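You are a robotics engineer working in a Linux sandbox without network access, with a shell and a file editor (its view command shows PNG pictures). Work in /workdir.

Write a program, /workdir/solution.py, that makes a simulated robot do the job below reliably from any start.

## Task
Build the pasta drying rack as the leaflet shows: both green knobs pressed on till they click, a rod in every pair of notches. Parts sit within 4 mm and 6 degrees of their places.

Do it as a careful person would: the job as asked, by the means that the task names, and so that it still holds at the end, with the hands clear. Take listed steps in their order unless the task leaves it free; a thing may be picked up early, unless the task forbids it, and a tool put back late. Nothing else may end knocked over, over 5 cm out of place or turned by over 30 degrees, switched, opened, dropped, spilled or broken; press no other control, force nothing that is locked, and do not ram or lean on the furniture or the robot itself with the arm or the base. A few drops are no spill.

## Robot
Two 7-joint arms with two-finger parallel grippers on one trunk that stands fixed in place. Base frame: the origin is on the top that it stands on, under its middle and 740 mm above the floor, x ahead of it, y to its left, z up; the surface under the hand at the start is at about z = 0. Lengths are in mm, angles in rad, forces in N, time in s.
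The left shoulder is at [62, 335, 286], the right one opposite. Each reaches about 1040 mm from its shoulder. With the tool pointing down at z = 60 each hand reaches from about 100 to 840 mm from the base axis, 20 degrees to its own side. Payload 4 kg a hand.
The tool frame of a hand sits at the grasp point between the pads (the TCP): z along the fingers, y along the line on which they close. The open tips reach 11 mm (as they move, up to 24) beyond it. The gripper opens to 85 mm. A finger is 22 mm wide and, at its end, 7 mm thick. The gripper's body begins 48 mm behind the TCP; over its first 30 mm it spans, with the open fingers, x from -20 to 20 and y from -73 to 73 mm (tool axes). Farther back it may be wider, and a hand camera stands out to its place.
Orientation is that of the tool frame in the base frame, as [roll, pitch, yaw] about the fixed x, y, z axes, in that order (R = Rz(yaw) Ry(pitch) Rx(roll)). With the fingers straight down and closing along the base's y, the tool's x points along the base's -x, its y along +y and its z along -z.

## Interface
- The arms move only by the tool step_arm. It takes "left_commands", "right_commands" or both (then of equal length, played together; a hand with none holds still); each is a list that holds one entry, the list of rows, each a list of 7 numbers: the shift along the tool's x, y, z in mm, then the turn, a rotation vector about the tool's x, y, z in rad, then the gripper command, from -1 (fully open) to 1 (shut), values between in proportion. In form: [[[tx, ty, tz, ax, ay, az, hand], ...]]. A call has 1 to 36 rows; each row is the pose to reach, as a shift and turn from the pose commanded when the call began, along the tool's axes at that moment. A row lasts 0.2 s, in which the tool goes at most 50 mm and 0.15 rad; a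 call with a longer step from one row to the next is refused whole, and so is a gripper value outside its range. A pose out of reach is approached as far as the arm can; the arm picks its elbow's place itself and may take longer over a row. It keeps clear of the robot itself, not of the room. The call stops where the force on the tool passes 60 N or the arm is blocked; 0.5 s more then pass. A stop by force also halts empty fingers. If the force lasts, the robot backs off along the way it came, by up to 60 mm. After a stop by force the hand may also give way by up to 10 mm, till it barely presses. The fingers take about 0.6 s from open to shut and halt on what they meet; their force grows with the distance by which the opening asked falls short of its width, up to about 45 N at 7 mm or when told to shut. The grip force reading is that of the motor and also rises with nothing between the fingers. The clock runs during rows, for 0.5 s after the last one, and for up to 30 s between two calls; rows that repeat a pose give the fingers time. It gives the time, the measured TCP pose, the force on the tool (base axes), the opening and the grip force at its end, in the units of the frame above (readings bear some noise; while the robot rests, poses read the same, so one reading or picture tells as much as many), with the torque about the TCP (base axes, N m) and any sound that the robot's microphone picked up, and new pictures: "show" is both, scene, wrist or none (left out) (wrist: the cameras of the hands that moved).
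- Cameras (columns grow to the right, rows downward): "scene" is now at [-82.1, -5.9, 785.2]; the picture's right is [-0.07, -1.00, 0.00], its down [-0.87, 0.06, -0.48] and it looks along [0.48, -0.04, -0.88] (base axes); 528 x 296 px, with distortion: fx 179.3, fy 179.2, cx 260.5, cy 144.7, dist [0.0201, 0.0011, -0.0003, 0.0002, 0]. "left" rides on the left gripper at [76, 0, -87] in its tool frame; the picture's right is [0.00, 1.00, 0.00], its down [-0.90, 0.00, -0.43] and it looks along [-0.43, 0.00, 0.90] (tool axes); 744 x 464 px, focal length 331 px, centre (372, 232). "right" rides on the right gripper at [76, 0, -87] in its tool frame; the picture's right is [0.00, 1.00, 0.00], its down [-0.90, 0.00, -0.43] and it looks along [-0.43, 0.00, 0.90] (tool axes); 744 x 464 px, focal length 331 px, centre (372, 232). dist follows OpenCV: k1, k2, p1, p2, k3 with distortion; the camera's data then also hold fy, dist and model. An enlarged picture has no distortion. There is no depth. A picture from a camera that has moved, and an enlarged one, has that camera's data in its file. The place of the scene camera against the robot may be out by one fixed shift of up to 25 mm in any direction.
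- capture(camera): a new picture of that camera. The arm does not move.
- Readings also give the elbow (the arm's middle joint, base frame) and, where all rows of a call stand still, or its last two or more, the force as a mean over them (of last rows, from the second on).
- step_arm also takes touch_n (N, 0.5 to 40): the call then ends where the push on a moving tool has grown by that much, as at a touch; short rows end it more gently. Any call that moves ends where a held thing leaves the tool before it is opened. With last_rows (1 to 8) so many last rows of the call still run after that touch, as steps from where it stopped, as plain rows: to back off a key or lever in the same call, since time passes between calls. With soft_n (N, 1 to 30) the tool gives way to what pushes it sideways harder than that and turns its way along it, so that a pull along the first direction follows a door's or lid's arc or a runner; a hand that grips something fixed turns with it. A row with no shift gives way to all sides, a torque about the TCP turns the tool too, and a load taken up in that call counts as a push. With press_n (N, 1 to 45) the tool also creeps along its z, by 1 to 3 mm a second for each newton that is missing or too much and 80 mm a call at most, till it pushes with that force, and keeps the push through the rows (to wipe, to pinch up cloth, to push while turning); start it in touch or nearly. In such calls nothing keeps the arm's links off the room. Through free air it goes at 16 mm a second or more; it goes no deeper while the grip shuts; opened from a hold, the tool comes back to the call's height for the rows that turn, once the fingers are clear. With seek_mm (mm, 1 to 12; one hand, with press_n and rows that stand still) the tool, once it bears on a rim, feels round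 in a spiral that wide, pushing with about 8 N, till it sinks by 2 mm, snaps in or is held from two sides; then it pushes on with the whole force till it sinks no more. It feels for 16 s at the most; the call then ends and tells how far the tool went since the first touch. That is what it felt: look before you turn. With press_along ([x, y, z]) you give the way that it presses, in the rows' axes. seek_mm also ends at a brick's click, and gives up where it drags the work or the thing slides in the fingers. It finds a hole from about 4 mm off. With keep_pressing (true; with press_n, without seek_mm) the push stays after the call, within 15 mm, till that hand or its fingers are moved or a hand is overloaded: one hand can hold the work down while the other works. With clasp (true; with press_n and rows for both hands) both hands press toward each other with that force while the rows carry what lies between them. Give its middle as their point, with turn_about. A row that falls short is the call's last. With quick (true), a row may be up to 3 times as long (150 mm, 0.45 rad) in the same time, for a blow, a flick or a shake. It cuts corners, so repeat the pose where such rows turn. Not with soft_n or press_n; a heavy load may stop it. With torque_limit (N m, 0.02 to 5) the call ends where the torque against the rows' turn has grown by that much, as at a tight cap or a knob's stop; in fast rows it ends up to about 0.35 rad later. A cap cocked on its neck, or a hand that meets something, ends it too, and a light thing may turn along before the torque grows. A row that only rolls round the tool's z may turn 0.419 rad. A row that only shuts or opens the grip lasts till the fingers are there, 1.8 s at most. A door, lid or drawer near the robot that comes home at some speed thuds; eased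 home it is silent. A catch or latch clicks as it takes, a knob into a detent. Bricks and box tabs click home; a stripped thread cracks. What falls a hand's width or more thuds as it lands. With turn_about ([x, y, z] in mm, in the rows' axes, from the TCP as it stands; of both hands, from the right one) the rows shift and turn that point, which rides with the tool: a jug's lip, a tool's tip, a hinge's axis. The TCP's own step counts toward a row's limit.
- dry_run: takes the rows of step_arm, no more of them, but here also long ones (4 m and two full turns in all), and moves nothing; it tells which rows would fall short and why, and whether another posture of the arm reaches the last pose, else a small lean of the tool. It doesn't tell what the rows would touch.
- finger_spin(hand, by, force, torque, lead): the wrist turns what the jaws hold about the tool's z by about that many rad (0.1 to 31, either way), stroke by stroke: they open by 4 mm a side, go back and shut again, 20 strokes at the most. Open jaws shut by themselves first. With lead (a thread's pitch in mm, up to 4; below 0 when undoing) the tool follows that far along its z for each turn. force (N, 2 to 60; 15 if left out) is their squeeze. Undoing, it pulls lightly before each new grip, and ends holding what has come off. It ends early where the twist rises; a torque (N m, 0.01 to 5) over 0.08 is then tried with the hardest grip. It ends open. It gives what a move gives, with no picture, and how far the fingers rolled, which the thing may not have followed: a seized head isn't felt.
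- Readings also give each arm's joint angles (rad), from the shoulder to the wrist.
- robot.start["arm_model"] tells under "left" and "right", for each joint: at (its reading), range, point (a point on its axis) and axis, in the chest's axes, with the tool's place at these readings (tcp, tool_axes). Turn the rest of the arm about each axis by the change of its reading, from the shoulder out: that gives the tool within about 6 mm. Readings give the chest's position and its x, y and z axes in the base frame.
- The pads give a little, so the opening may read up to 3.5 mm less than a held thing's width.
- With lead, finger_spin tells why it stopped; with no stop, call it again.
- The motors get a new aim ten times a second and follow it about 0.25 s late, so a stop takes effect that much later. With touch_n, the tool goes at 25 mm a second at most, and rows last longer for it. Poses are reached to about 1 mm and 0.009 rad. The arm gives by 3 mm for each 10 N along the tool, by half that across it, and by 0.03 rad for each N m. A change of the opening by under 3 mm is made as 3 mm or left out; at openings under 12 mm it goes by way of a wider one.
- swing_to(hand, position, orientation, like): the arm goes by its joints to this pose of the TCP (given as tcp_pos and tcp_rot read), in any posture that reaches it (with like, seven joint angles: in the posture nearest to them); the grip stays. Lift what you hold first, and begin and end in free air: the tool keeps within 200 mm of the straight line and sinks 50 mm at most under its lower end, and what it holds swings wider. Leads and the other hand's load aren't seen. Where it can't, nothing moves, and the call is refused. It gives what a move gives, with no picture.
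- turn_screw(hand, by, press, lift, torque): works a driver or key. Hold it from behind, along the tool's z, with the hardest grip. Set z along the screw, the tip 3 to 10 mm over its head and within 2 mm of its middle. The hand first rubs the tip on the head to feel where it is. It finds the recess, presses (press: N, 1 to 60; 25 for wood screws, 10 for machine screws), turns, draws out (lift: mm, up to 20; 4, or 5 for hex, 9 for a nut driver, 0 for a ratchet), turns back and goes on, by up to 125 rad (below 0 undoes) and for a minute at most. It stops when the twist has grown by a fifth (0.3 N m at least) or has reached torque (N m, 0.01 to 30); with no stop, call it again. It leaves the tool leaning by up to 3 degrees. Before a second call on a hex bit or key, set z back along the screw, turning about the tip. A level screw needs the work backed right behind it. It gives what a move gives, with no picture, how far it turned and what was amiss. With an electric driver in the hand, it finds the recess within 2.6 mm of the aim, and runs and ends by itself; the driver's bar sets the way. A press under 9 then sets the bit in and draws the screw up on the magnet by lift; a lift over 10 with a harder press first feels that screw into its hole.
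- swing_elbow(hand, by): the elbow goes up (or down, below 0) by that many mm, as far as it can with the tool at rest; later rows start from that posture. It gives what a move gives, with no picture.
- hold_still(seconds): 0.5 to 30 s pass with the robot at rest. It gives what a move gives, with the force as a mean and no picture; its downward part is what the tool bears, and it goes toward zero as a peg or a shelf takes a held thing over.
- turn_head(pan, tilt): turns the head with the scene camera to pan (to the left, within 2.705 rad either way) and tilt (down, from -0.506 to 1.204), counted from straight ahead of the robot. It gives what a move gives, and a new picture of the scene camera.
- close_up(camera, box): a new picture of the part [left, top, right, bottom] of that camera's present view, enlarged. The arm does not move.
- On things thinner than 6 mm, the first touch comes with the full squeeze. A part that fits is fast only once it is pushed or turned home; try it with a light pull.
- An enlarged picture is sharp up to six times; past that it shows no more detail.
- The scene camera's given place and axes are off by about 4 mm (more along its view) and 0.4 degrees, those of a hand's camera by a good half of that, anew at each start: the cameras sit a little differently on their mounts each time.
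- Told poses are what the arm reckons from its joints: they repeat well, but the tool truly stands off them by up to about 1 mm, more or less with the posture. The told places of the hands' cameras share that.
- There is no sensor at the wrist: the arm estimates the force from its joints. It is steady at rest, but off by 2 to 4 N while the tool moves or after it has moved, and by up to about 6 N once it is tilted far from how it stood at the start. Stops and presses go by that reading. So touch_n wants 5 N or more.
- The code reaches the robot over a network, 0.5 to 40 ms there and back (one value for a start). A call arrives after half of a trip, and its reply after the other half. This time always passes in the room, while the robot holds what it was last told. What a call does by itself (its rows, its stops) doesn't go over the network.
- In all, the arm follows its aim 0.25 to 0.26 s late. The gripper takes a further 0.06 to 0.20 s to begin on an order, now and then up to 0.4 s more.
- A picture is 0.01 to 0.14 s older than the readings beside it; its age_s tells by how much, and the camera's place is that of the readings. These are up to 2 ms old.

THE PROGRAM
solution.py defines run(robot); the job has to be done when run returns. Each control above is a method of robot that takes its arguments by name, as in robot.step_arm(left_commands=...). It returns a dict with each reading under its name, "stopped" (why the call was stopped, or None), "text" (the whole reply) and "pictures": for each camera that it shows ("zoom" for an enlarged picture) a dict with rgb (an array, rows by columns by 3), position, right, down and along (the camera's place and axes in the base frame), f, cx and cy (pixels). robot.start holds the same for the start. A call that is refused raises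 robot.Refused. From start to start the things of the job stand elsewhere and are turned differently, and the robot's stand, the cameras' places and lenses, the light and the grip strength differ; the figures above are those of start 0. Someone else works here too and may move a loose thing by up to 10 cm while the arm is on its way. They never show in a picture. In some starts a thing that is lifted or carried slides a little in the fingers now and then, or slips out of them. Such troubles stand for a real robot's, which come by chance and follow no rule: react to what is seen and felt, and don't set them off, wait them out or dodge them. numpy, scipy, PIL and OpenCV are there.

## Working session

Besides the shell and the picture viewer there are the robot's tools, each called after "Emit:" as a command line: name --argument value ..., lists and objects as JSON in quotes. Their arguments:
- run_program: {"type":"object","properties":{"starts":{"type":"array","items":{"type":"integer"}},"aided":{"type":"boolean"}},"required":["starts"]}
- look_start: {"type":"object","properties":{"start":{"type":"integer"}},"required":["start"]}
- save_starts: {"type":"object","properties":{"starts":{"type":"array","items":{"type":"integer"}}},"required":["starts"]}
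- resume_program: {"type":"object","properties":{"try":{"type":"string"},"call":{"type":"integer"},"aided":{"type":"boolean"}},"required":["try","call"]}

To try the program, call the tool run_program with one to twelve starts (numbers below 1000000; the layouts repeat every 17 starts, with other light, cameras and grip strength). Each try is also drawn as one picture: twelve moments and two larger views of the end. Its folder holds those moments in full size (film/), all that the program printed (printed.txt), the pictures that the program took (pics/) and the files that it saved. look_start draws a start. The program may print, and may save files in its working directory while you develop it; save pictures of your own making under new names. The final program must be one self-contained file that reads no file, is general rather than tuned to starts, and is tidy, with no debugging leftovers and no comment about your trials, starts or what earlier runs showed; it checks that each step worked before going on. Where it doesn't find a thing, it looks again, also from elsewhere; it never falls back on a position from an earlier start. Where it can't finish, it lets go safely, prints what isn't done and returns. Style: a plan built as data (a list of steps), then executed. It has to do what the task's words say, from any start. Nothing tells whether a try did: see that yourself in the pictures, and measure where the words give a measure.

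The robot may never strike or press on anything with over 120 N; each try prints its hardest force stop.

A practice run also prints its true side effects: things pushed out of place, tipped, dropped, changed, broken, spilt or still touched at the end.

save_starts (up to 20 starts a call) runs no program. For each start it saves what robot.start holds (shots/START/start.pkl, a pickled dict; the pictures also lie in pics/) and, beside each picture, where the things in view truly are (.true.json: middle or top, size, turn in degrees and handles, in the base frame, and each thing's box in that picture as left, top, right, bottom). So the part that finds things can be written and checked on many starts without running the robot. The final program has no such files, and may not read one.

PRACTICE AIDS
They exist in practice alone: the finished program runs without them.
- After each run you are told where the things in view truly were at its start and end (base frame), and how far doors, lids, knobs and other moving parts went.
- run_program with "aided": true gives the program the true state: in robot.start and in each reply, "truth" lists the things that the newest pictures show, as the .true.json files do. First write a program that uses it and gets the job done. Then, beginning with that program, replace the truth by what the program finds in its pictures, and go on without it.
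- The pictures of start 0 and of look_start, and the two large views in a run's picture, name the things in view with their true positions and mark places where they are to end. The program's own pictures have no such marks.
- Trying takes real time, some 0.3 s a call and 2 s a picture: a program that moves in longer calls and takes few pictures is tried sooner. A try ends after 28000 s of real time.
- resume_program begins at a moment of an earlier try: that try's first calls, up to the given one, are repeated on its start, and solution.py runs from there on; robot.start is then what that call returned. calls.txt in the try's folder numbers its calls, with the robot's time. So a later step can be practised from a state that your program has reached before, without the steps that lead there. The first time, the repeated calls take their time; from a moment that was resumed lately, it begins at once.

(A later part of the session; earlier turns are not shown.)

Emit:
run_program --starts '[59,60,61,62,63,64,65,66]'

```text
start 59: the program ran to its end; ended at 1847 s after 1095 calls; force stops 0; side effects: none; picture: runs/022_start59/film.png
truly, at the start (base frame, mm): marble rack base middle [351.0, -9.0, 26.0], turned 12.0 degrees; rack post middle [444.0, 459.0, 133.0], turned -85.0 degrees; notched arm middle [405.0, 483.0, 21.0], turned 0.0 degrees; rack post middle [450.0, 384.0, 133.0], turned -85.0 degrees; notched arm middle [297.0, 352.0, 21.0], turned 5.0 degrees; tie bar middle [354.0, 357.0, 14.0], turned -85.0 degrees; drying rod middle [180.0, -286.0, 26.0], turned -176.0 degrees; drying rod middle [219.0, -283.0, 26.0], turned -176.0 degrees; drying rod middle [259.0, -280.0, 26.0], turned -176.0 degrees; drying rod middle [299.0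, -278.0, 26.0], turned -176.0 degrees; drying rod middle [339.0, -275.0, 26.0], turned -176.0 degrees; drying rod middle [379.0, -272.0, 26.0], turned -176.0 degrees; green knob middle [297.0, 141.0, 13.0], turned 90.0 degrees; green knob middle [349.0, 149.0, 13.0], turned 68.0 degrees; drying rack leaflet middle [630.0, 20.0, 133.0], turned -90.0 degrees; rod board middle [303.0, -277.0, 13.0], turned -86.0 degrees
truly, at the end (base frame, mm): marble rack base middle [351.0, -9.0, 26.0], turned 12.0 degrees; rack post middle [454.0, 13.0, 147.0], turned -78.0 degrees; notched arm middle [454.0, 13.0, 235.0], turned 12.0 degrees; rack post middle [248.0, -31.0, 147.0], turned -168.0 degrees; notched arm middle [248.0, -30.0, 235.0], turned 13.0 degrees; tie bar middle [351.0, -9.0, 254.0], turned -168.0 degrees; drying rod middle [329.0, 99.0, 244.0], turned -78.0 degrees; drying rod middle [375.0, -116.0, 244.0], turned -78.0 degrees; drying rod middle [341.0, 30.0, 244.0], turned 102.0 degrees; drying rod middle [335.0, 65.0, 244.0], turned -78.0 degrees; drying rod middle [367.0, -82.0, 244.0], turned -78.0 degrees; drying rod middle [359.0, -47.0, 244.0], turned -78.0 degrees; green knob middle [248.0, -31.0, 274.0], turned 93.0 degrees; green knob middle [454.0, 13.0, 274.0], turned -60.0 degrees
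Setback: the part has slipped out.
Setback: the part has slipped out.
Setback: the part has slipped out.
Setback: the fingers met something.
Setback: the fingers met something.
Setback: the fingers met something.
Setback: the fingers met something.
The rack is built.

start 60: the program ran to its end; ended at 1535 s after 935 calls; force stops 0; side effects: none; picture: runs/022_start60/film.png
truly, at the start (base frame, mm): marble rack base middle [290.0, 1.0, 26.0], turned -175.0 degrees; rack post middle [455.0, 425.0, 133.0], turned -90.0 degrees; notched arm middle [193.0, 216.0, 20.0], turned 22.0 degrees; rack post middle [455.0, 350.0, 133.0], turned -90.0 degrees; notched arm middle [300.0, 330.0, 21.0], turned 0.0 degrees; tie bar middle [367.0, 371.0, 14.0], turned -98.0 degrees; drying rod middle [177.0, -266.0, 26.0], turned -176.0 degrees; drying rod middle [217.0, -263.0, 26.0], turned -176.0 degrees; drying rod middle [257.0, -260.0, 26.0], turned -176.0 degrees; drying rod middle [297.0, -257.0, 26.0], turned -176.0 degrees; drying rod middle [337.0, -254.0, 26.0], turned -176.0 degrees; drying rod middle [377.0, -251.0, 26.0], turned -176.0 degrees; green knob middle [424.0, 232.0, 21.0], turned -174.0 degrees; green knob middle [530.0, 346.0, 13.0], turned -55.0 degrees; drying rack leaflet middle [622.0, 14.0, 133.0], turned -92.0 degrees; post board middle [350.0, 330.0, 13.0], turned -90.0 degrees
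truly, at the end (base frame, mm): marble rack base middle [290.0, 1.0, 26.0], turned -175.0 degrees; notched arm middle [185.0, -9.0, 235.0], turned 5.0 degrees; rack post middle [185.0, -9.0, 147.0], turned -175.0 degrees; notched arm middle [395.0, 10.0, 235.0], turned 5.0 degrees; tie bar middle [290.0, 1.0, 254.0], turned -175.0 degrees; drying rod middle [299.0, -109.0, 244.0], turned -85.0 degrees; drying rod middle [293.0, -39.0, 244.0], turned 95.0 degrees; drying rod middle [280.0, 110.0, 244.0], turned -85.0 degrees; drying rod middle [284.0, 76.0, 244.0], turned -85.0 degrees; drying rod middle [296.0, -74.0, 244.0], turned 95.0 degrees; drying rod middle [286.0, 40.0, 244.0], turned 95.0 degrees; green knob middle [185.0, -9.0, 274.0], turned 60.0 degrees; green knob middle [395.0, 10.0, 274.0], turned -150.0 degrees
Setback: the part has slipped out.
Setback: the part has slipped out.
Setback: the part has slipped out.
Setback: the fingers met something.
Setback: no rod is seen that can be taken to its seat.
The rack is built.

start 61: the program ran to its end; ended at 1055 s after 493 calls; force stops 0; side effects: none; picture: runs/022_start61/film.png
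truly, at the start (base frame, mm): marble rack base middle [269.0, -74.0, 26.0], turned 179.0 degrees; rack post middle [405.0, 326.0, 133.0], turned -92.0 degrees; notched arm middle [159.0, 324.0, 21.0], turned 170.0 degrees; rack post middle [403.0, 251.0, 133.0], turned -92.0 degrees; notched arm middle [247.0, 237.0, 21.0], turned -2.0 degrees; tie bar middle [304.0, 235.0, 14.0], turned -92.0 degrees; drying rod middle [176.0, -369.0, 26.0], turned 174.0 degrees; drying rod middle [216.0, -374.0, 26.0], turned 174.0 degrees; drying rod middle [256.0, -378.0, 26.0], turned 174.0 degrees; drying rod middle [296.0, -383.0, 26.0], turned 174.0 degrees; drying rod middle [335.0, -387.0, 26.0], turned 174.0 degrees; drying rod middle [375.0, -392.0, 26.0], turned 174.0 degrees; green knob middle [455.0, 92.0, 12.0], turned -127.0 degrees; green knob middle [331.0, 35.0, 13.0], turned -92.0 degrees; drying rack leaflet middle [580.0, -80.0, 133.0], turned -90.0 degrees; fresh pasta sheet middle [555.0, -440.0, 28.0], its own corners [[489.0, -344.0, 26.0], [490.0, -535.0, 27.0], [619.0, -531.0, 27.0], [619.0, -347.0, 27.0]], 100% lying open
truly, at the end (base frame, mm): marble rack base middle [269.0, -74.0, 26.0], turned 179.0 degrees; rack post middle [463.0, -60.0, 12.0], turned 39.0 degrees; notched arm middle [159.0, 324.0, 21.0], turned 170.0 degrees; rack post middle [164.0, -72.0, 147.0], turned 179.0 degrees; notched arm middle [247.0, 237.0, 21.0], turned -2.0 degrees; tie bar middle [304.0, 235.0, 14.0], turned -92.0 degrees; drying rod middle [176.0, -369.0, 26.0], turned 174.0 degrees; drying rod middle [216.0, -374.0, 26.0], turned 174.0 degrees; drying rod middle [256.0, -378.0, 26.0], turned 174.0 degrees; drying rod middle [296.0, -383.0, 26.0],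 turned 174.0 degrees; drying rod middle [335.0, -387.0, 26.0], turned 174.0 degrees; drying rod middle [375.0, -392.0, 26.0], turned 174.0 degrees; green knob middle [455.0, 92.0, 12.0], turned -128.0 degrees; green knob middle [331.0, 35.0, 13.0], turned -92.0 degrees
Setback: the part has slipped out.
Setback: no post is seen that can be taken to its seat.
Setback: no post is seen that can be taken to its seat.
Setback: no post is seen that can be taken to its seat.
Setback: no post is seen that can be taken to its seat.
Setback: no post is seen that can be taken to its seat.
Setback: no post is seen that can be taken to its seat.
Setback: no post is seen that can be taken to its seat.
Not done: post 2, arm 1, arm 2, tie bar, knob 1, knob 2, rod 1, rod 2, rod 3, rod 4, rod 5, rod 6.

start 62: the program ran to its end; ended at 2008 s after 1166 calls; force stops 0; side effects: none; picture: runs/022_start62/film.png
truly, at the start (base frame, mm): marble rack base middle [305.0, -83.0, 26.0], turned -79.0 degrees; rack post middle [451.0, 329.0, 133.0], turned -92.0 degrees; notched arm middle [180.0, 353.0, 13.0], turned -8.0 degrees; rack post middle [448.0, 254.0, 133.0], turned -92.0 degrees; notched arm middle [292.0, 239.0, 21.0], turned -2.0 degrees; tie bar middle [349.0, 237.0, 14.0], turned -92.0 degrees; drying rod middle [198.0, -405.0, 26.0], turned 180.0 degrees; drying rod middle [238.0, -405.0, 26.0], turned 180.0 degrees; drying rod middle [278.0, -405.0, 26.0], turned 180.0 degrees; drying rod middle [318.0, -405.0, 26.0], turned 180.0 degrees; drying rod middle [358.0, -406.0, 26.0], turned 180.0 degrees; drying rod middle [398.0, -406.0, 26.0], turned 180.0 degrees; green knob middle [385.0, 134.0, 21.0], turned -81.0 degrees; green knob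 middle [474.0, -2.0, 13.0], turned -78.0 degrees; drying rack leaflet middle [631.0, -69.0, 133.0], turned -90.0 degrees; rod board middle [322.0, -405.0, 13.0], turned -90.0 degrees
truly, at the end (base frame, mm): marble rack base middle [305.0, -83.0, 26.0], turned -79.0 degrees; rack post middle [285.0, 20.0, 147.0], turned -169.0 degrees; notched arm middle [285.0, 20.0, 235.0], turned -79.0 degrees; rack post middle [326.0, -186.0, 147.0], turned -169.0 degrees; notched arm middle [326.0, -185.0, 235.0], turned -79.0 degrees; tie bar middle [305.0, -83.0, 254.0], turned -79.0 degrees; drying rod middle [413.0, -62.0, 244.0], turned -169.0 degrees; drying rod middle [232.0, -97.0, 244.0], turned 11.0 degrees; drying rod middle [378.0, -67.0, 244.0], turned 11.0 degrees; drying rod middle [266.0, -90.0, 244.0], turned -169.0 degrees; drying rod middle [378.0, -63.0, 6.0], turned 9.0 degrees; drying rod middle [344.0, -75.0, 244.0], turned -169.0 degrees; green knob middle [326.0, -186.0, 274.0], turned -47.0 degrees; green knob middle [285.0, 20.0, 274.0], turned -57.0 degrees; drying rack leaflet middle [632.0, -70.0, 133.0], turned -91.0 degrees; post board middle [342.0, 237.0, 13.0], turned -92.0 degrees
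Setback: the part has slipped out.
Setback: the bar wasn't caught.
solution.py:2043: UserWarning: Gimbal lock detected. Setting third angle to zero since it is not possible to uniquely determine all angles.
  DEBUG('setdown', hand, place)
Setback: the part has slipped out.
Setback: the part has slipped out.
Setback: the part has slipped out.
Setback: no rod is seen that can be taken to its seat.
Setback: no rod is seen that can be taken to its seat.
Setback: no rod is seen that can be taken to its seat.
Setback: no rod is seen that can be taken to its seat.
Setback: no rod is seen that can be taken to its seat.
Setback: no rod is seen that can be taken to its seat.
Setback: no rod is seen that can be taken to its seat.
cut off

start 63: the program ran to its end; ended at 1781 s after 1086 calls; force stops 0; side effects: none; picture: runs/022_start63/film.png
truly, at the start (base frame, mm): marble rack base middle [323.0, -30.0, 26.0], turned -168.0 degrees; rack post middle [456.0, 455.0, 133.0], turned -87.0 degrees; notched arm middle [222.0, 319.0, 21.0], turned -164.0 degrees; rack post middle [460.0, 380.0, 133.0], turned -87.0 degrees; notched arm middle [307.0, 351.0, 21.0], turned 3.0 degrees; tie bar middle [364.0, 354.0, 14.0], turned -87.0 degrees; drying rod middle [199.0, -338.0, 26.0], turned -170.0 degrees; drying rod middle [238.0, -331.0, 26.0], turned -170.0 degrees; drying rod middle [278.0, -324.0, 26.0], turned -170.0 degrees; drying rod middle [317.0, -317.0, 26.0], turned -170.0 degrees; drying rod middle [356.0, -310.0, 26.0], turned -170.0 degrees; drying rod middle [396.0, -302.0, 26.0], turned -170.0 degrees; green knob middle [362.0, 132.0, 13.0], turned 18.0 degrees; green knob middle [419.0, 357.0, 21.0], turned 169.0 degrees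; drying rack leaflet middle [630.0, 20.0, 133.0], turned -90.0 degrees; rod board middle [321.0, -316.0, 13.0], turned -80.0 degrees
truly, at the end (base frame, mm): marble rack base middle [330.0, -39.0, 26.0], turned -174.0 degrees; rack post middle [434.0, -28.0, 147.0], turned 96.0 degrees; notched arm middle [226.0, -51.0, 235.0], turned -173.0 degrees; rack post middle [226.0, -51.0, 147.0], turned -174.0 degrees; notched arm middle [434.0, -28.0, 235.0], turned -176.0 degrees; tie bar middle [330.0, -39.0, 254.0], turned -174.0 degrees; drying rod middle [321.0, 71.0, 244.0], turned -84.0 degrees; drying rod middle [339.0, -149.0, 244.0], turned 96.0 degrees; drying rod middle [324.0, 36.0, 244.0], turned -84.0 degrees; drying rod middle [338.0, -114.0, 244.0], turned 96.0 degrees; drying rod middle [327.0, 1.0, 244.0], turned 96.0 degrees; drying rod middle [333.0, -79.0, 244.0], turned -84.0 degrees; green knob middle [434.0, -28.0, 274.0], turned 75.0 degrees; green knob middle [226.0, -51.0, 274.0], turned -18.0 degrees
Setback: the part has slipped out.
Setback: the arm wasn't caught.
Setback: the part has slipped out.
solution.py:2043: UserWarning: Gimbal lock detected. Setting third angle to zero since it is not possible to uniquely determine all angles.
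  DEBUG('setdown', hand, place)
Setback: the arm isn't where it was.
Setback: the part has slipped out.
The rack is built.

start 64: the program ran to its end; ended at 1328 s after 820 calls; force stops 0; side effects: none; picture: runs/022_start64/film.png
truly, at the start (base frame, mm): marble rack base middle [351.0, -40.0, 26.0], turned -90.0 degrees; rack post middle [455.0, 375.0, 133.0], turned -90.0 degrees; notched arm middle [120.0, 116.0, 13.0], turned 175.0 degrees; rack post middle [455.0, 300.0, 133.0], turned -90.0 degrees; notched arm middle [304.0, 249.0, 21.0], turned 178.0 degrees; tie bar middle [383.0, 277.0, 14.0], turned -78.0 degrees; drying rod middle [182.0, -379.0, 26.0], turned 177.0 degrees; drying rod middle [222.0, -382.0, 26.0], turned 177.0 degrees; drying rod middle [262.0, -384.0, 26.0], turned 177.0 degrees; drying rod middle [302.0, -386.0, 26.0], turned 177.0 degrees; drying rod middle [342.0, -388.0, 26.0], turned 177.0 degrees; drying rod middle [382.0, -390.0, 26.0], turned 177.0 degrees; green knob middle [515.0, 429.0, 13.0], turned 164.0 degrees; green knob middle [499.0, 362.0, 21.0], turned -117.0 degrees; post board middle [350.0, 280.0, 13.0], turned -90.0 degrees; drying rack leaflet middle [623.0, -5.0, 133.0], turned -92.0 degrees
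truly, at the end (base frame, mm): marble rack base middle [351.0, -40.0, 26.0], turned -90.0 degrees; rack post middle [351.0, 65.0, 147.0], turned -90.0 degrees; notched arm middle [351.0, 65.0, 235.0], turned -90.0 degrees; rack post middle [350.0, -145.0, 147.0], turned -90.0 degrees; notched arm middle [350.0, -145.0, 235.0], turned 90.0 degrees; tie bar middle [350.0, -41.0, 254.0], turned -90.0 degrees; drying rod middle [240.0, -41.0, 244.0], turned 180.0 degrees; drying rod middle [460.0, -41.0, 244.0], turned 0.0 degrees; drying rod middle [275.0, -40.0, 244.0], turned 0.0 degrees; drying rod middle [425.0, -41.0, 244.0], turned 0.0 degrees; drying rod middle [310.0, -40.0, 244.0], turned 180.0 degrees; drying rod middle [390.0, -40.0, 244.0], turned 180.0 degrees; green knob middle [351.0, 65.0, 274.0], turned 116.0 degrees; green knob middle [350.0, -145.0, 274.0], turned 156.0 degrees
Setback: the part has slipped out.
solution.py:2043: UserWarning: Gimbal lock detected. Setting third angle to zero since it is not possible to uniquely determine all angles.
  DEBUG('setdown', hand, place)
Setback: the arm isn't where it was.
Setback: a move fell short.
Setback: the part has slipped out.
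The rack is built.

start 65: the program ran to its end; ended at 2392 s after 1336 calls; force stops 0; side effects: none; picture: runs/022_start65/film.png
truly, at the start (base frame, mm): marble rack base middle [316.0, -139.0, 26.0], turned 4.0 degrees; rack post middle [468.0, 334.0, 133.0], turned -93.0 degrees; notched arm middle [152.0, 137.0, 13.0], turned 10.0 degrees; rack post middle [464.0, 260.0, 133.0], turned -93.0 degrees; notched arm middle [308.0, 247.0, 21.0], turned -3.0 degrees; tie bar middle [366.0, 244.0, 14.0], turned -93.0 degrees; drying rod middle [211.0, -370.0, 26.0], turned 178.0 degrees; drying rod middle [251.0, -371.0, 26.0], turned 178.0 degrees; drying rod middle [291.0, -372.0, 26.0], turned 178.0 degrees; drying rod middle [331.0, -374.0, 26.0], turned 178.0 degrees; drying rod middle [371.0, -375.0, 26.0], turned 178.0 degrees; drying rod middle [411.0, -376.0, 26.0], turned 178.0 degrees; green knob middle [500.0, 121.0, 21.0], turned 30.0 degrees; green knob middle [240.0, 302.0, 21.0], turned 76.0 degrees; drying rack leaflet middle [630.0, -80.0, 133.0], turned -90.0 degrees; rod board middle [335.0, -374.0, 13.0], turned -92.0 degrees
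truly, at the end (base frame, mm): marble rack base middle [316.0, -139.0, 26.0], turned 4.0 degrees; rack post middle [421.0, -132.0, 147.0], turned -86.0 degrees; notched arm middle [421.0, -132.0, 235.0], turned 3.0 degrees; rack post middle [212.0, -146.0, 147.0], turned -176.0 degrees; notched arm middle [212.0, -145.0, 235.0], turned 4.0 degrees; tie bar middle [317.0, -139.0, 254.0], turned 4.0 degrees; drying rod middle [706.0, 422.0, 6.0], turned 17.0 degrees; drying rod middle [319.0, -213.0, 244.0], turned 94.0 degrees; drying rod middle [312.0, -63.0, 244.0], turned -86.0 degrees; drying rod middle [323.0, -248.0, 244.0], turned 94.0 degrees; drying rod middle [319.0, -178.0, 244.0], turned -86.0 degrees; drying rod middle [314.0, -99.0, 244.0], turned -86.0 degrees; green knob middle [421.0, -132.0, 274.0], turned 124.0 degrees; green knob middle [212.0, -146.0, 274.0], turned 138.0 degrees
Setback: the part has slipped out.
Setback: the part has slipped out.
Setback: there is no free way.
Setback: there is no free way.
Setback: the rod isn't where it was.
Setback: the part has slipped out.
Setback: no rod is seen that can be taken to its seat.
Setback: no rod is seen that can be taken to its seat.
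Setback: no rod is seen that can be taken to its seat.
Setback: no rod is seen that can be taken to its seat.
Setback: no rod is seen that can be taken to its seat.
Not done: rod 6.

start 66: the program ran to its end; ended at 2462 s after 1369 calls; force stops 0; side effects: none; picture: runs/022_start66/film.png
truly, at the start (base frame, mm): marble rack base middle [322.0, 5.0, 26.0], turned 31.0 degrees; rack post middle [443.0, 424.0, 133.0], turned -88.0 degrees; notched arm middle [223.0, 373.0, 21.0], turned 180.0 degrees; rack post middle [445.0, 349.0, 133.0], turned -88.0 degrees; notched arm middle [310.0, 374.0, 21.0], turned 17.0 degrees; tie bar middle [383.0, 312.0, 14.0], turned -88.0 degrees; drying rod middle [192.0, -374.0, 26.0], turned -167.0 degrees; drying rod middle [231.0, -365.0, 26.0], turned -167.0 degrees; drying rod middle [270.0, -355.0, 26.0], turned -167.0 degrees; drying rod middle [309.0, -346.0, 26.0], turned -167.0 degrees; drying rod middle [348.0, -337.0, 26.0], turned -167.0 degrees; drying rod middle [387.0, -327.0, 26.0], turned -167.0 degrees; green knob middle [319.0, 214.0, 21.0], turned -1.0 degrees; drying rack leaflet middle [623.0, 20.0, 133.0], turned -89.0 degrees; post board middle [341.0, 325.0, 13.0], turned -88.0 degrees; rod board middle [313.0, -345.0, 13.0], turned -77.0 degrees
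truly, at the end (base frame, mm): marble rack base middle [322.0, 5.0, 26.0], turned 31.0 degrees; rack post middle [232.0, -49.0, 147.0], turned -149.0 degrees; notched arm middle [232.0, -49.0, 235.0], turned -149.0 degrees; rack post middle [412.0, 60.0, 147.0], turned 32.0 degrees; notched arm middle [412.0, 60.0, 235.0], turned 33.0 degrees; tie bar middle [321.0, 6.0, 254.0], turned 31.0 degrees; drying rod middle [263.0, 98.0, 244.0], turned 121.0 degrees; drying rod middle [282.0, 69.0, 244.0], turned 121.0 degrees; drying rod middle [380.0, -88.0, 244.0], turned -59.0 degrees; drying rod middle [302.0, 40.0, 244.0], turned -59.0 degrees; drying rod middle [362.0, -58.0, 244.0], turned -59.0 degrees; drying rod middle [343.0, -29.0, 244.0], turned 121.0 degrees; green knob middle [232.0, -49.0, 274.0], turned -47.0 degrees; green knob middle [412.0, 60.0, 274.0], turned 151.0 degrees
Setback: the part has slipped out.
Setback: the post isn't where it was.
Setback: the post isn't where it was.
Setback: a move fell short.
Setback: the part has slipped out.
Setback: the post isn't where it was.
Setback: the part has slipped out.
Setback: a move fell short.
Setback: the part has slipped out.
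Setback: a move fell short.
The rack is built.
```

```bash
cd /workdir && for n in 61 62 65; do echo == $n; grep "DROP\|TROUBLE\|STEP" runs/022_start$n/log.txt | cut -c1-150 | tail -22; done; grep " sight \|\] things" runs/022_start61/log.txt | sed -n 16,45p | cut -c1-200
```

```text
== 61
[ 138.7] STEP post 1 cpu 34
[ 138.7] DROP plan {'rod 5': 3.4253249089295386, 'post 2': 1.9441561166064227, 'arm 2': 0.778555712753199}
[ 182.6] STEP post 2 cpu 36
[ 203.6] DROPPED post 2 [371.  -29.1 297.9] rpy[178.9   0.6 -90.8]
[ 205.3] TROUBLE Trouble('the part has slipped out') ['_carry_out:2220', 'carry_out:2079', '_insert2:2224', 'insert:1999', 'sight:1975', 'travel:1335'
[ 284.7] STEP post 2 cpu 123
[ 284.7] TROUBLE Trouble('no post is seen that can be taken to its seat') ['_carry_out:2220', 'carry_out:2070', 'approach:1902', 'choose:1847']
[ 387.7] STEP post 2 cpu 218
[ 387.7] TROUBLE Trouble('no post is seen that can be taken to its seat') ['_carry_out:2220', 'carry_out:2070', 'approach:1902', 'choose:1847']
[ 492.0] STEP post 2 cpu 314
[ 492.0] TROUBLE Trouble('no post is seen that can be taken to its seat') ['_carry_out:2220', 'carry_out:2070', 'approach:1902', 'choose:1847']
[ 599.0] STEP post 2 cpu 402
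[ 599.0] TROUBLE Trouble('no post is seen that can be taken to its seat') ['_carry_out:2220', 'carry_out:2070', 'approach:1902', 'choose:1847']
[ 703.3] STEP post 2 cpu 500
[ 703.3] TROUBLE Trouble('no post is seen that can be taken to its seat') ['_carry_out:2220', 'carry_out:2070', 'approach:1902', 'choose:1847']
[ 806.0] STEP post 2 cpu 570
[ 806.0] TROUBLE Trouble('no post is seen that can be taken to its seat') ['_carry_out:2220', 'carry_out:2070', 'approach:1902', 'choose:1847']
[ 914.6] STEP post 2 cpu 660
[ 914.6] TROUBLE Trouble('no post is seen that can be taken to its seat') ['_carry_out:2220', 'carry_out:2070', 'approach:1902', 'choose:1847']
== 62
[1062.3] TROUBLE Trouble('the part has slipped out') ['_carry_out:2220', 'carry_out:2079', '_insert2:2224', 'insert:1999', 'sight:1975', 'travel:1335'
[1143.2] STEP rod 2 cpu 268
[1213.1] STEP rod 3 cpu 277
[1252.3] STEP rod 4 cpu 283
[1294.1] STEP rod 5 cpu 291
[1322.1] DROPPED rod 5 [ 495.4 -280.7  208.5] rpy[169.7  -4.2 -91.5]
[1323.7] TROUBLE Trouble('the part has slipped out') ['_carry_out:2220', 'carry_out:2079', '_insert2:2224', 'insert:1999', 'sight:1975', 'travel:1335'
[1406.6] STEP rod 5 cpu 314
[1467.9] STEP rod 6 cpu 320
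[1467.9] TROUBLE Trouble('no rod is seen that can be taken to its seat') ['_carry_out:2220', 'carry_out:2070', 'approach:1902', 'choose:1847']
[1551.1] STEP rod 6 cpu 342
[1551.1] TROUBLE Trouble('no rod is seen that can be taken to its seat') ['_carry_out:2220', 'carry_out:2070', 'approach:1902', 'choose:1847']
[1641.3] STEP rod 6 cpu 364
[1641.3] TROUBLE Trouble('no rod is seen that can be taken to its seat') ['_carry_out:2220', 'carry_out:2070', 'approach:1902', 'choose:1847']
[1735.6] STEP rod 6 cpu 385
[1735.6] TROUBLE Trouble('no rod is seen that can be taken to its seat') ['_carry_out:2220', 'carry_out:2070', 'approach:1902', 'choose:1847']
[1825.5] STEP rod 6 cpu 407
[1825.5] TROUBLE Trouble('no rod is seen that can be taken to its seat') ['_carry_out:2220', 'carry_out:2070', 'approach:1902', 'choose:1847']
[1918.0] STEP rod 6 cpu 428
[1918.0] TROUBLE Trouble('no rod is seen that can be taken to its seat') ['_carry_out:2220', 'carry_out:2070', 'approach:1902', 'choose:1847']
[2008.2] STEP rod 6 cpu 446
[2008.2] TROUBLE Trouble('no rod is seen that can be taken to its seat') ['_carry_out:2220', 'carry_out:2070', 'approach:1902', 'choose:1847']
== 65
[ 818.5] TROUBLE Trouble('the part has slipped out') ['_carry_out:2220', 'carry_out:2079', '_insert2:2224', 'insert:1999', 'sight:1975', 'travel:1335'
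[ 882.3] STEP rod 5 cpu 146
[ 944.3] STEP rod 6 cpu 149
[ 977.8] TROUBLE Trouble('there is no free way') ['_carry_out:2220', 'carry_out:2079', '_insert2:2224', 'insert:1999', 'sight:1975', 'travel:1328', 'r
[1042.8] TROUBLE Trouble('there is no free way') ['survey:1617', 'circle:1599', 'park:1345', 'travel:1328', 'route:1318']
[1152.4] STEP rod 3 cpu 323
[1218.5] STEP rod 5 cpu 328
[1258.0] STEP rod 6 cpu 331
[1273.3] TROUBLE Trouble("the rod isn't where it was") ['_carry_out:2220', 'carry_out:2070', 'approach:1903', 'examine:1896']
[1410.0] STEP rod 6 cpu 375
[1456.8] DROPPED rod 6 [503.1 267.  194.1] rpy[179.9   0.3 -80.8]
[1458.3] TROUBLE Trouble('the part has slipped out') ['_carry_out:2220', 'carry_out:2079', '_insert2:2224', 'insert:1999', 'sight:1975', 'travel:1335'
[1595.3] STEP rod 6 cpu 417
[1595.3] TROUBLE Trouble('no rod is seen that can be taken to its seat') ['_carry_out:2220', 'carry_out:2070', 'approach:1902', 'choose:1847']
[1751.8] STEP rod 6 cpu 458
[1751.8] TROUBLE Trouble('no rod is seen that can be taken to its seat') ['_carry_out:2220', 'carry_out:2070', 'approach:1902', 'choose:1847']
[1911.6] STEP rod 6 cpu 499
[1911.6] TROUBLE Trouble('no rod is seen that can be taken to its seat') ['_carry_out:2220', 'carry_out:2070', 'approach:1902', 'choose:1847']
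[2067.1] STEP rod 6 cpu 532
[2067.1] TROUBLE Trouble('no rod is seen that can be taken to its seat') ['_carry_out:2220', 'carry_out:2070', 'approach:1902', 'choose:1847']
[2218.3] STEP rod 6 cpu 561
[2218.3] TROUBLE Trouble('no rod is seen that can be taken to its seat') ['_carry_out:2220', 'carry_out:2070', 'approach:1902', 'choose:1847']
[  57.6]   sight knob [440.8  92.1  11.5] rpy[-0.  81.4  2.6] sup 0.87 fill 0.79 found 397 miss 66 len 447 merit 1.32
[  57.6] things [('wall', [1095, 0, 750]), ('leaflet', [558, -79, 135]), ('base', [268, -73, 26]), ('post', [402, 253, 132]), ('post', [404, 328, 133]), ('arm', [247, 239, 21]), ('arm', [158, 325, 19]
[ 284.7]   sight arm [159.4 325.2   6.8] rpy[ 0.  -0.  79.8] sup 0.99 fill 0.81 found 4947 miss 163 len 2375 merit 1.49
[ 284.7]   sight arm [246.9 238.2   7.1] rpy[ 0.   0.1 87.7] sup 0.96 fill 0.86 found 4894 miss 191 len 2324 merit 1.46
[ 284.7]   sight bar [304.8 234.3  10.6] rpy[-0.   0.6 87.8] sup 0.93 fill 0.89 found 2953 miss 267 len 2489 merit 1.43
[ 284.7]   sight post [469.4  65.5  12.3] rpy[ 19.6  89.9 -73.1] sup 0.97 fill 0.81 found 3044 miss 99 len 2401 merit 1.35
[ 284.7]   sight rod [ 294.3 -385.    26.5] rpy[ 0.   0.6 83.5] sup 0.88 fill 0.86 found 1984 miss 267 len 2251 merit 1.38
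[ 284.7]   sight rod [ 254.6 -378.9   28.8] rpy[-0.  -1.3 83.2] sup 0.84 fill 0.69 found 1874 miss 366 len 2239 merit 1.34
[ 284.7]   sight rod [ 176.2 -368.1   28.2] rpy[ 0.  -0.1 83.3] sup 0.81 fill 1.00 found 1800 miss 427 len 2228 merit 1.31
[ 284.7]   sight rod [ 373.6 -394.2   21.2] rpy[ 0.   0.8 83.5] sup 0.83 fill 1.00 found 1726 miss 366 len 2092 merit 1.33
[ 284.7]   sight rod [ 333.9 -386.9   23.5] rpy[-0.   0.  83.4] sup 0.82 fill 1.00 found 1729 miss 422 len 2151 merit 1.32
[ 284.7]   sight rod [ 214.8 -372.1   25.7] rpy[ 0.   1.2 83.9] sup 0.74 fill 0.95 found 1611 miss 563 len 2174 merit 1.24
[ 284.7]   sight knob [330.6  36.3  -0.1] rpy[-0.   0.   3.3] sup 1.00 fill 0.80 found 384 miss 0 len 384 merit 1.50
[ 284.7]   sight knob [441.8  91.9  10.2] rpy[-0.  81.4  4.5] sup 0.92 fill 0.79 found 431 miss 40 len 461 merit 1.37
[ 284.7]   sight arm [ 489.7 -131.8  208.7] rpy[ 83.6 -42.  -88.4] sup 0.58 fill 0.38 found 1858 miss 1916 len 2120 merit 0.88
[ 284.7] things [('wall', [1095, 0, 750]), ('leaflet', [558, -79, 135]), ('holder', [402, 253, 17]), ('holder', [404, 328, 17]), ('base', [269, -73, 26]), ('post', [164, -70, 147]), ('post', [463, -59
[ 387.7]   sight arm [246.7 238.5   8.2] rpy[ 0.   0.1 87.7] sup 0.99 fill 0.86 found 5148 miss 126 len 2336 merit 1.49
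[ 387.7]   sight arm [159.2 325.2   6.7] rpy[ 0.  -0.  79.7] sup 1.00 fill 0.79 found 4986 miss 138 len 2364 merit 1.50
[ 387.7]   sight bar [304.9 234.1  11.4] rpy[-0.   0.5 87.7] sup 0.96 fill 0.89 found 2989 miss 186 len 2477 merit 1.46
[ 387.7]   sight post [469.2  65.4  12.5] rpy[  -9.7   89.9 -102.4] sup 0.96 fill 0.79 found 3179 miss 151 len 2600 merit 1.34
[ 387.7]   sight rod [ 294.7 -382.2   26.2] rpy[ 0.   0.4 83.4] sup 0.89 fill 0.89 found 2005 miss 247 len 2252 merit 1.39
[ 387.7]   sight rod [ 252.3 -388.6    1.6] rpy[-0.  -0.  83.4] sup 0.81 fill 0.62 found 1872 miss 377 len 2249 merit 1.31
[ 387.7]   sight rod [ 174.4 -369.4   24.9] rpy[ 0.   0.7 83.7] sup 0.79 fill 0.99 found 1779 miss 451 len 2230 merit 1.29
[ 387.7]   sight rod [ 373.8 -392.6   22.4] rpy[ 0.   0.2 83.4] sup 0.82 fill 1.00 found 1713 miss 372 len 2085 merit 1.32
[ 387.7]   sight rod [ 334.1 -387.2   24.5] rpy[-0.   0.3 83.5] sup 0.80 fill 1.00 found 1673 miss 468 len 2141 merit 1.30
[ 387.7]   sight rod [ 216.2 -376.4   29.1] rpy[ 0.   0.2 83.5] sup 0.70 fill 0.97 found 1485 miss 655 len 2140 merit 1.20
[ 387.7]   sight knob [330.6  36.2   0.2] rpy[-0.   0.   2.7] sup 1.00 fill 0.81 found 389 miss 0 len 389 merit 1.50
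[ 387.7]   sight knob [441.6  92.1  10.3] rpy[-0.  81.4  3.8] sup 0.93 fill 0.83 found 431 miss 40 len 461 merit 1.38
[ 387.7]   sight arm [ 488.  -136.1  198. ] rpy[ 84.1 -38.4 -89. ] sup 0.59 fill 0.37 found 1934 miss 1903 len 2195 merit 0.89
[ 387.7]   sight arm [ 470.6 -170.8  190.4] rpy[-17.1 -73.7 -76.4] sup 0.55 fill 0.33 found 1568 miss 1766 len 1719 merit 0.95
```

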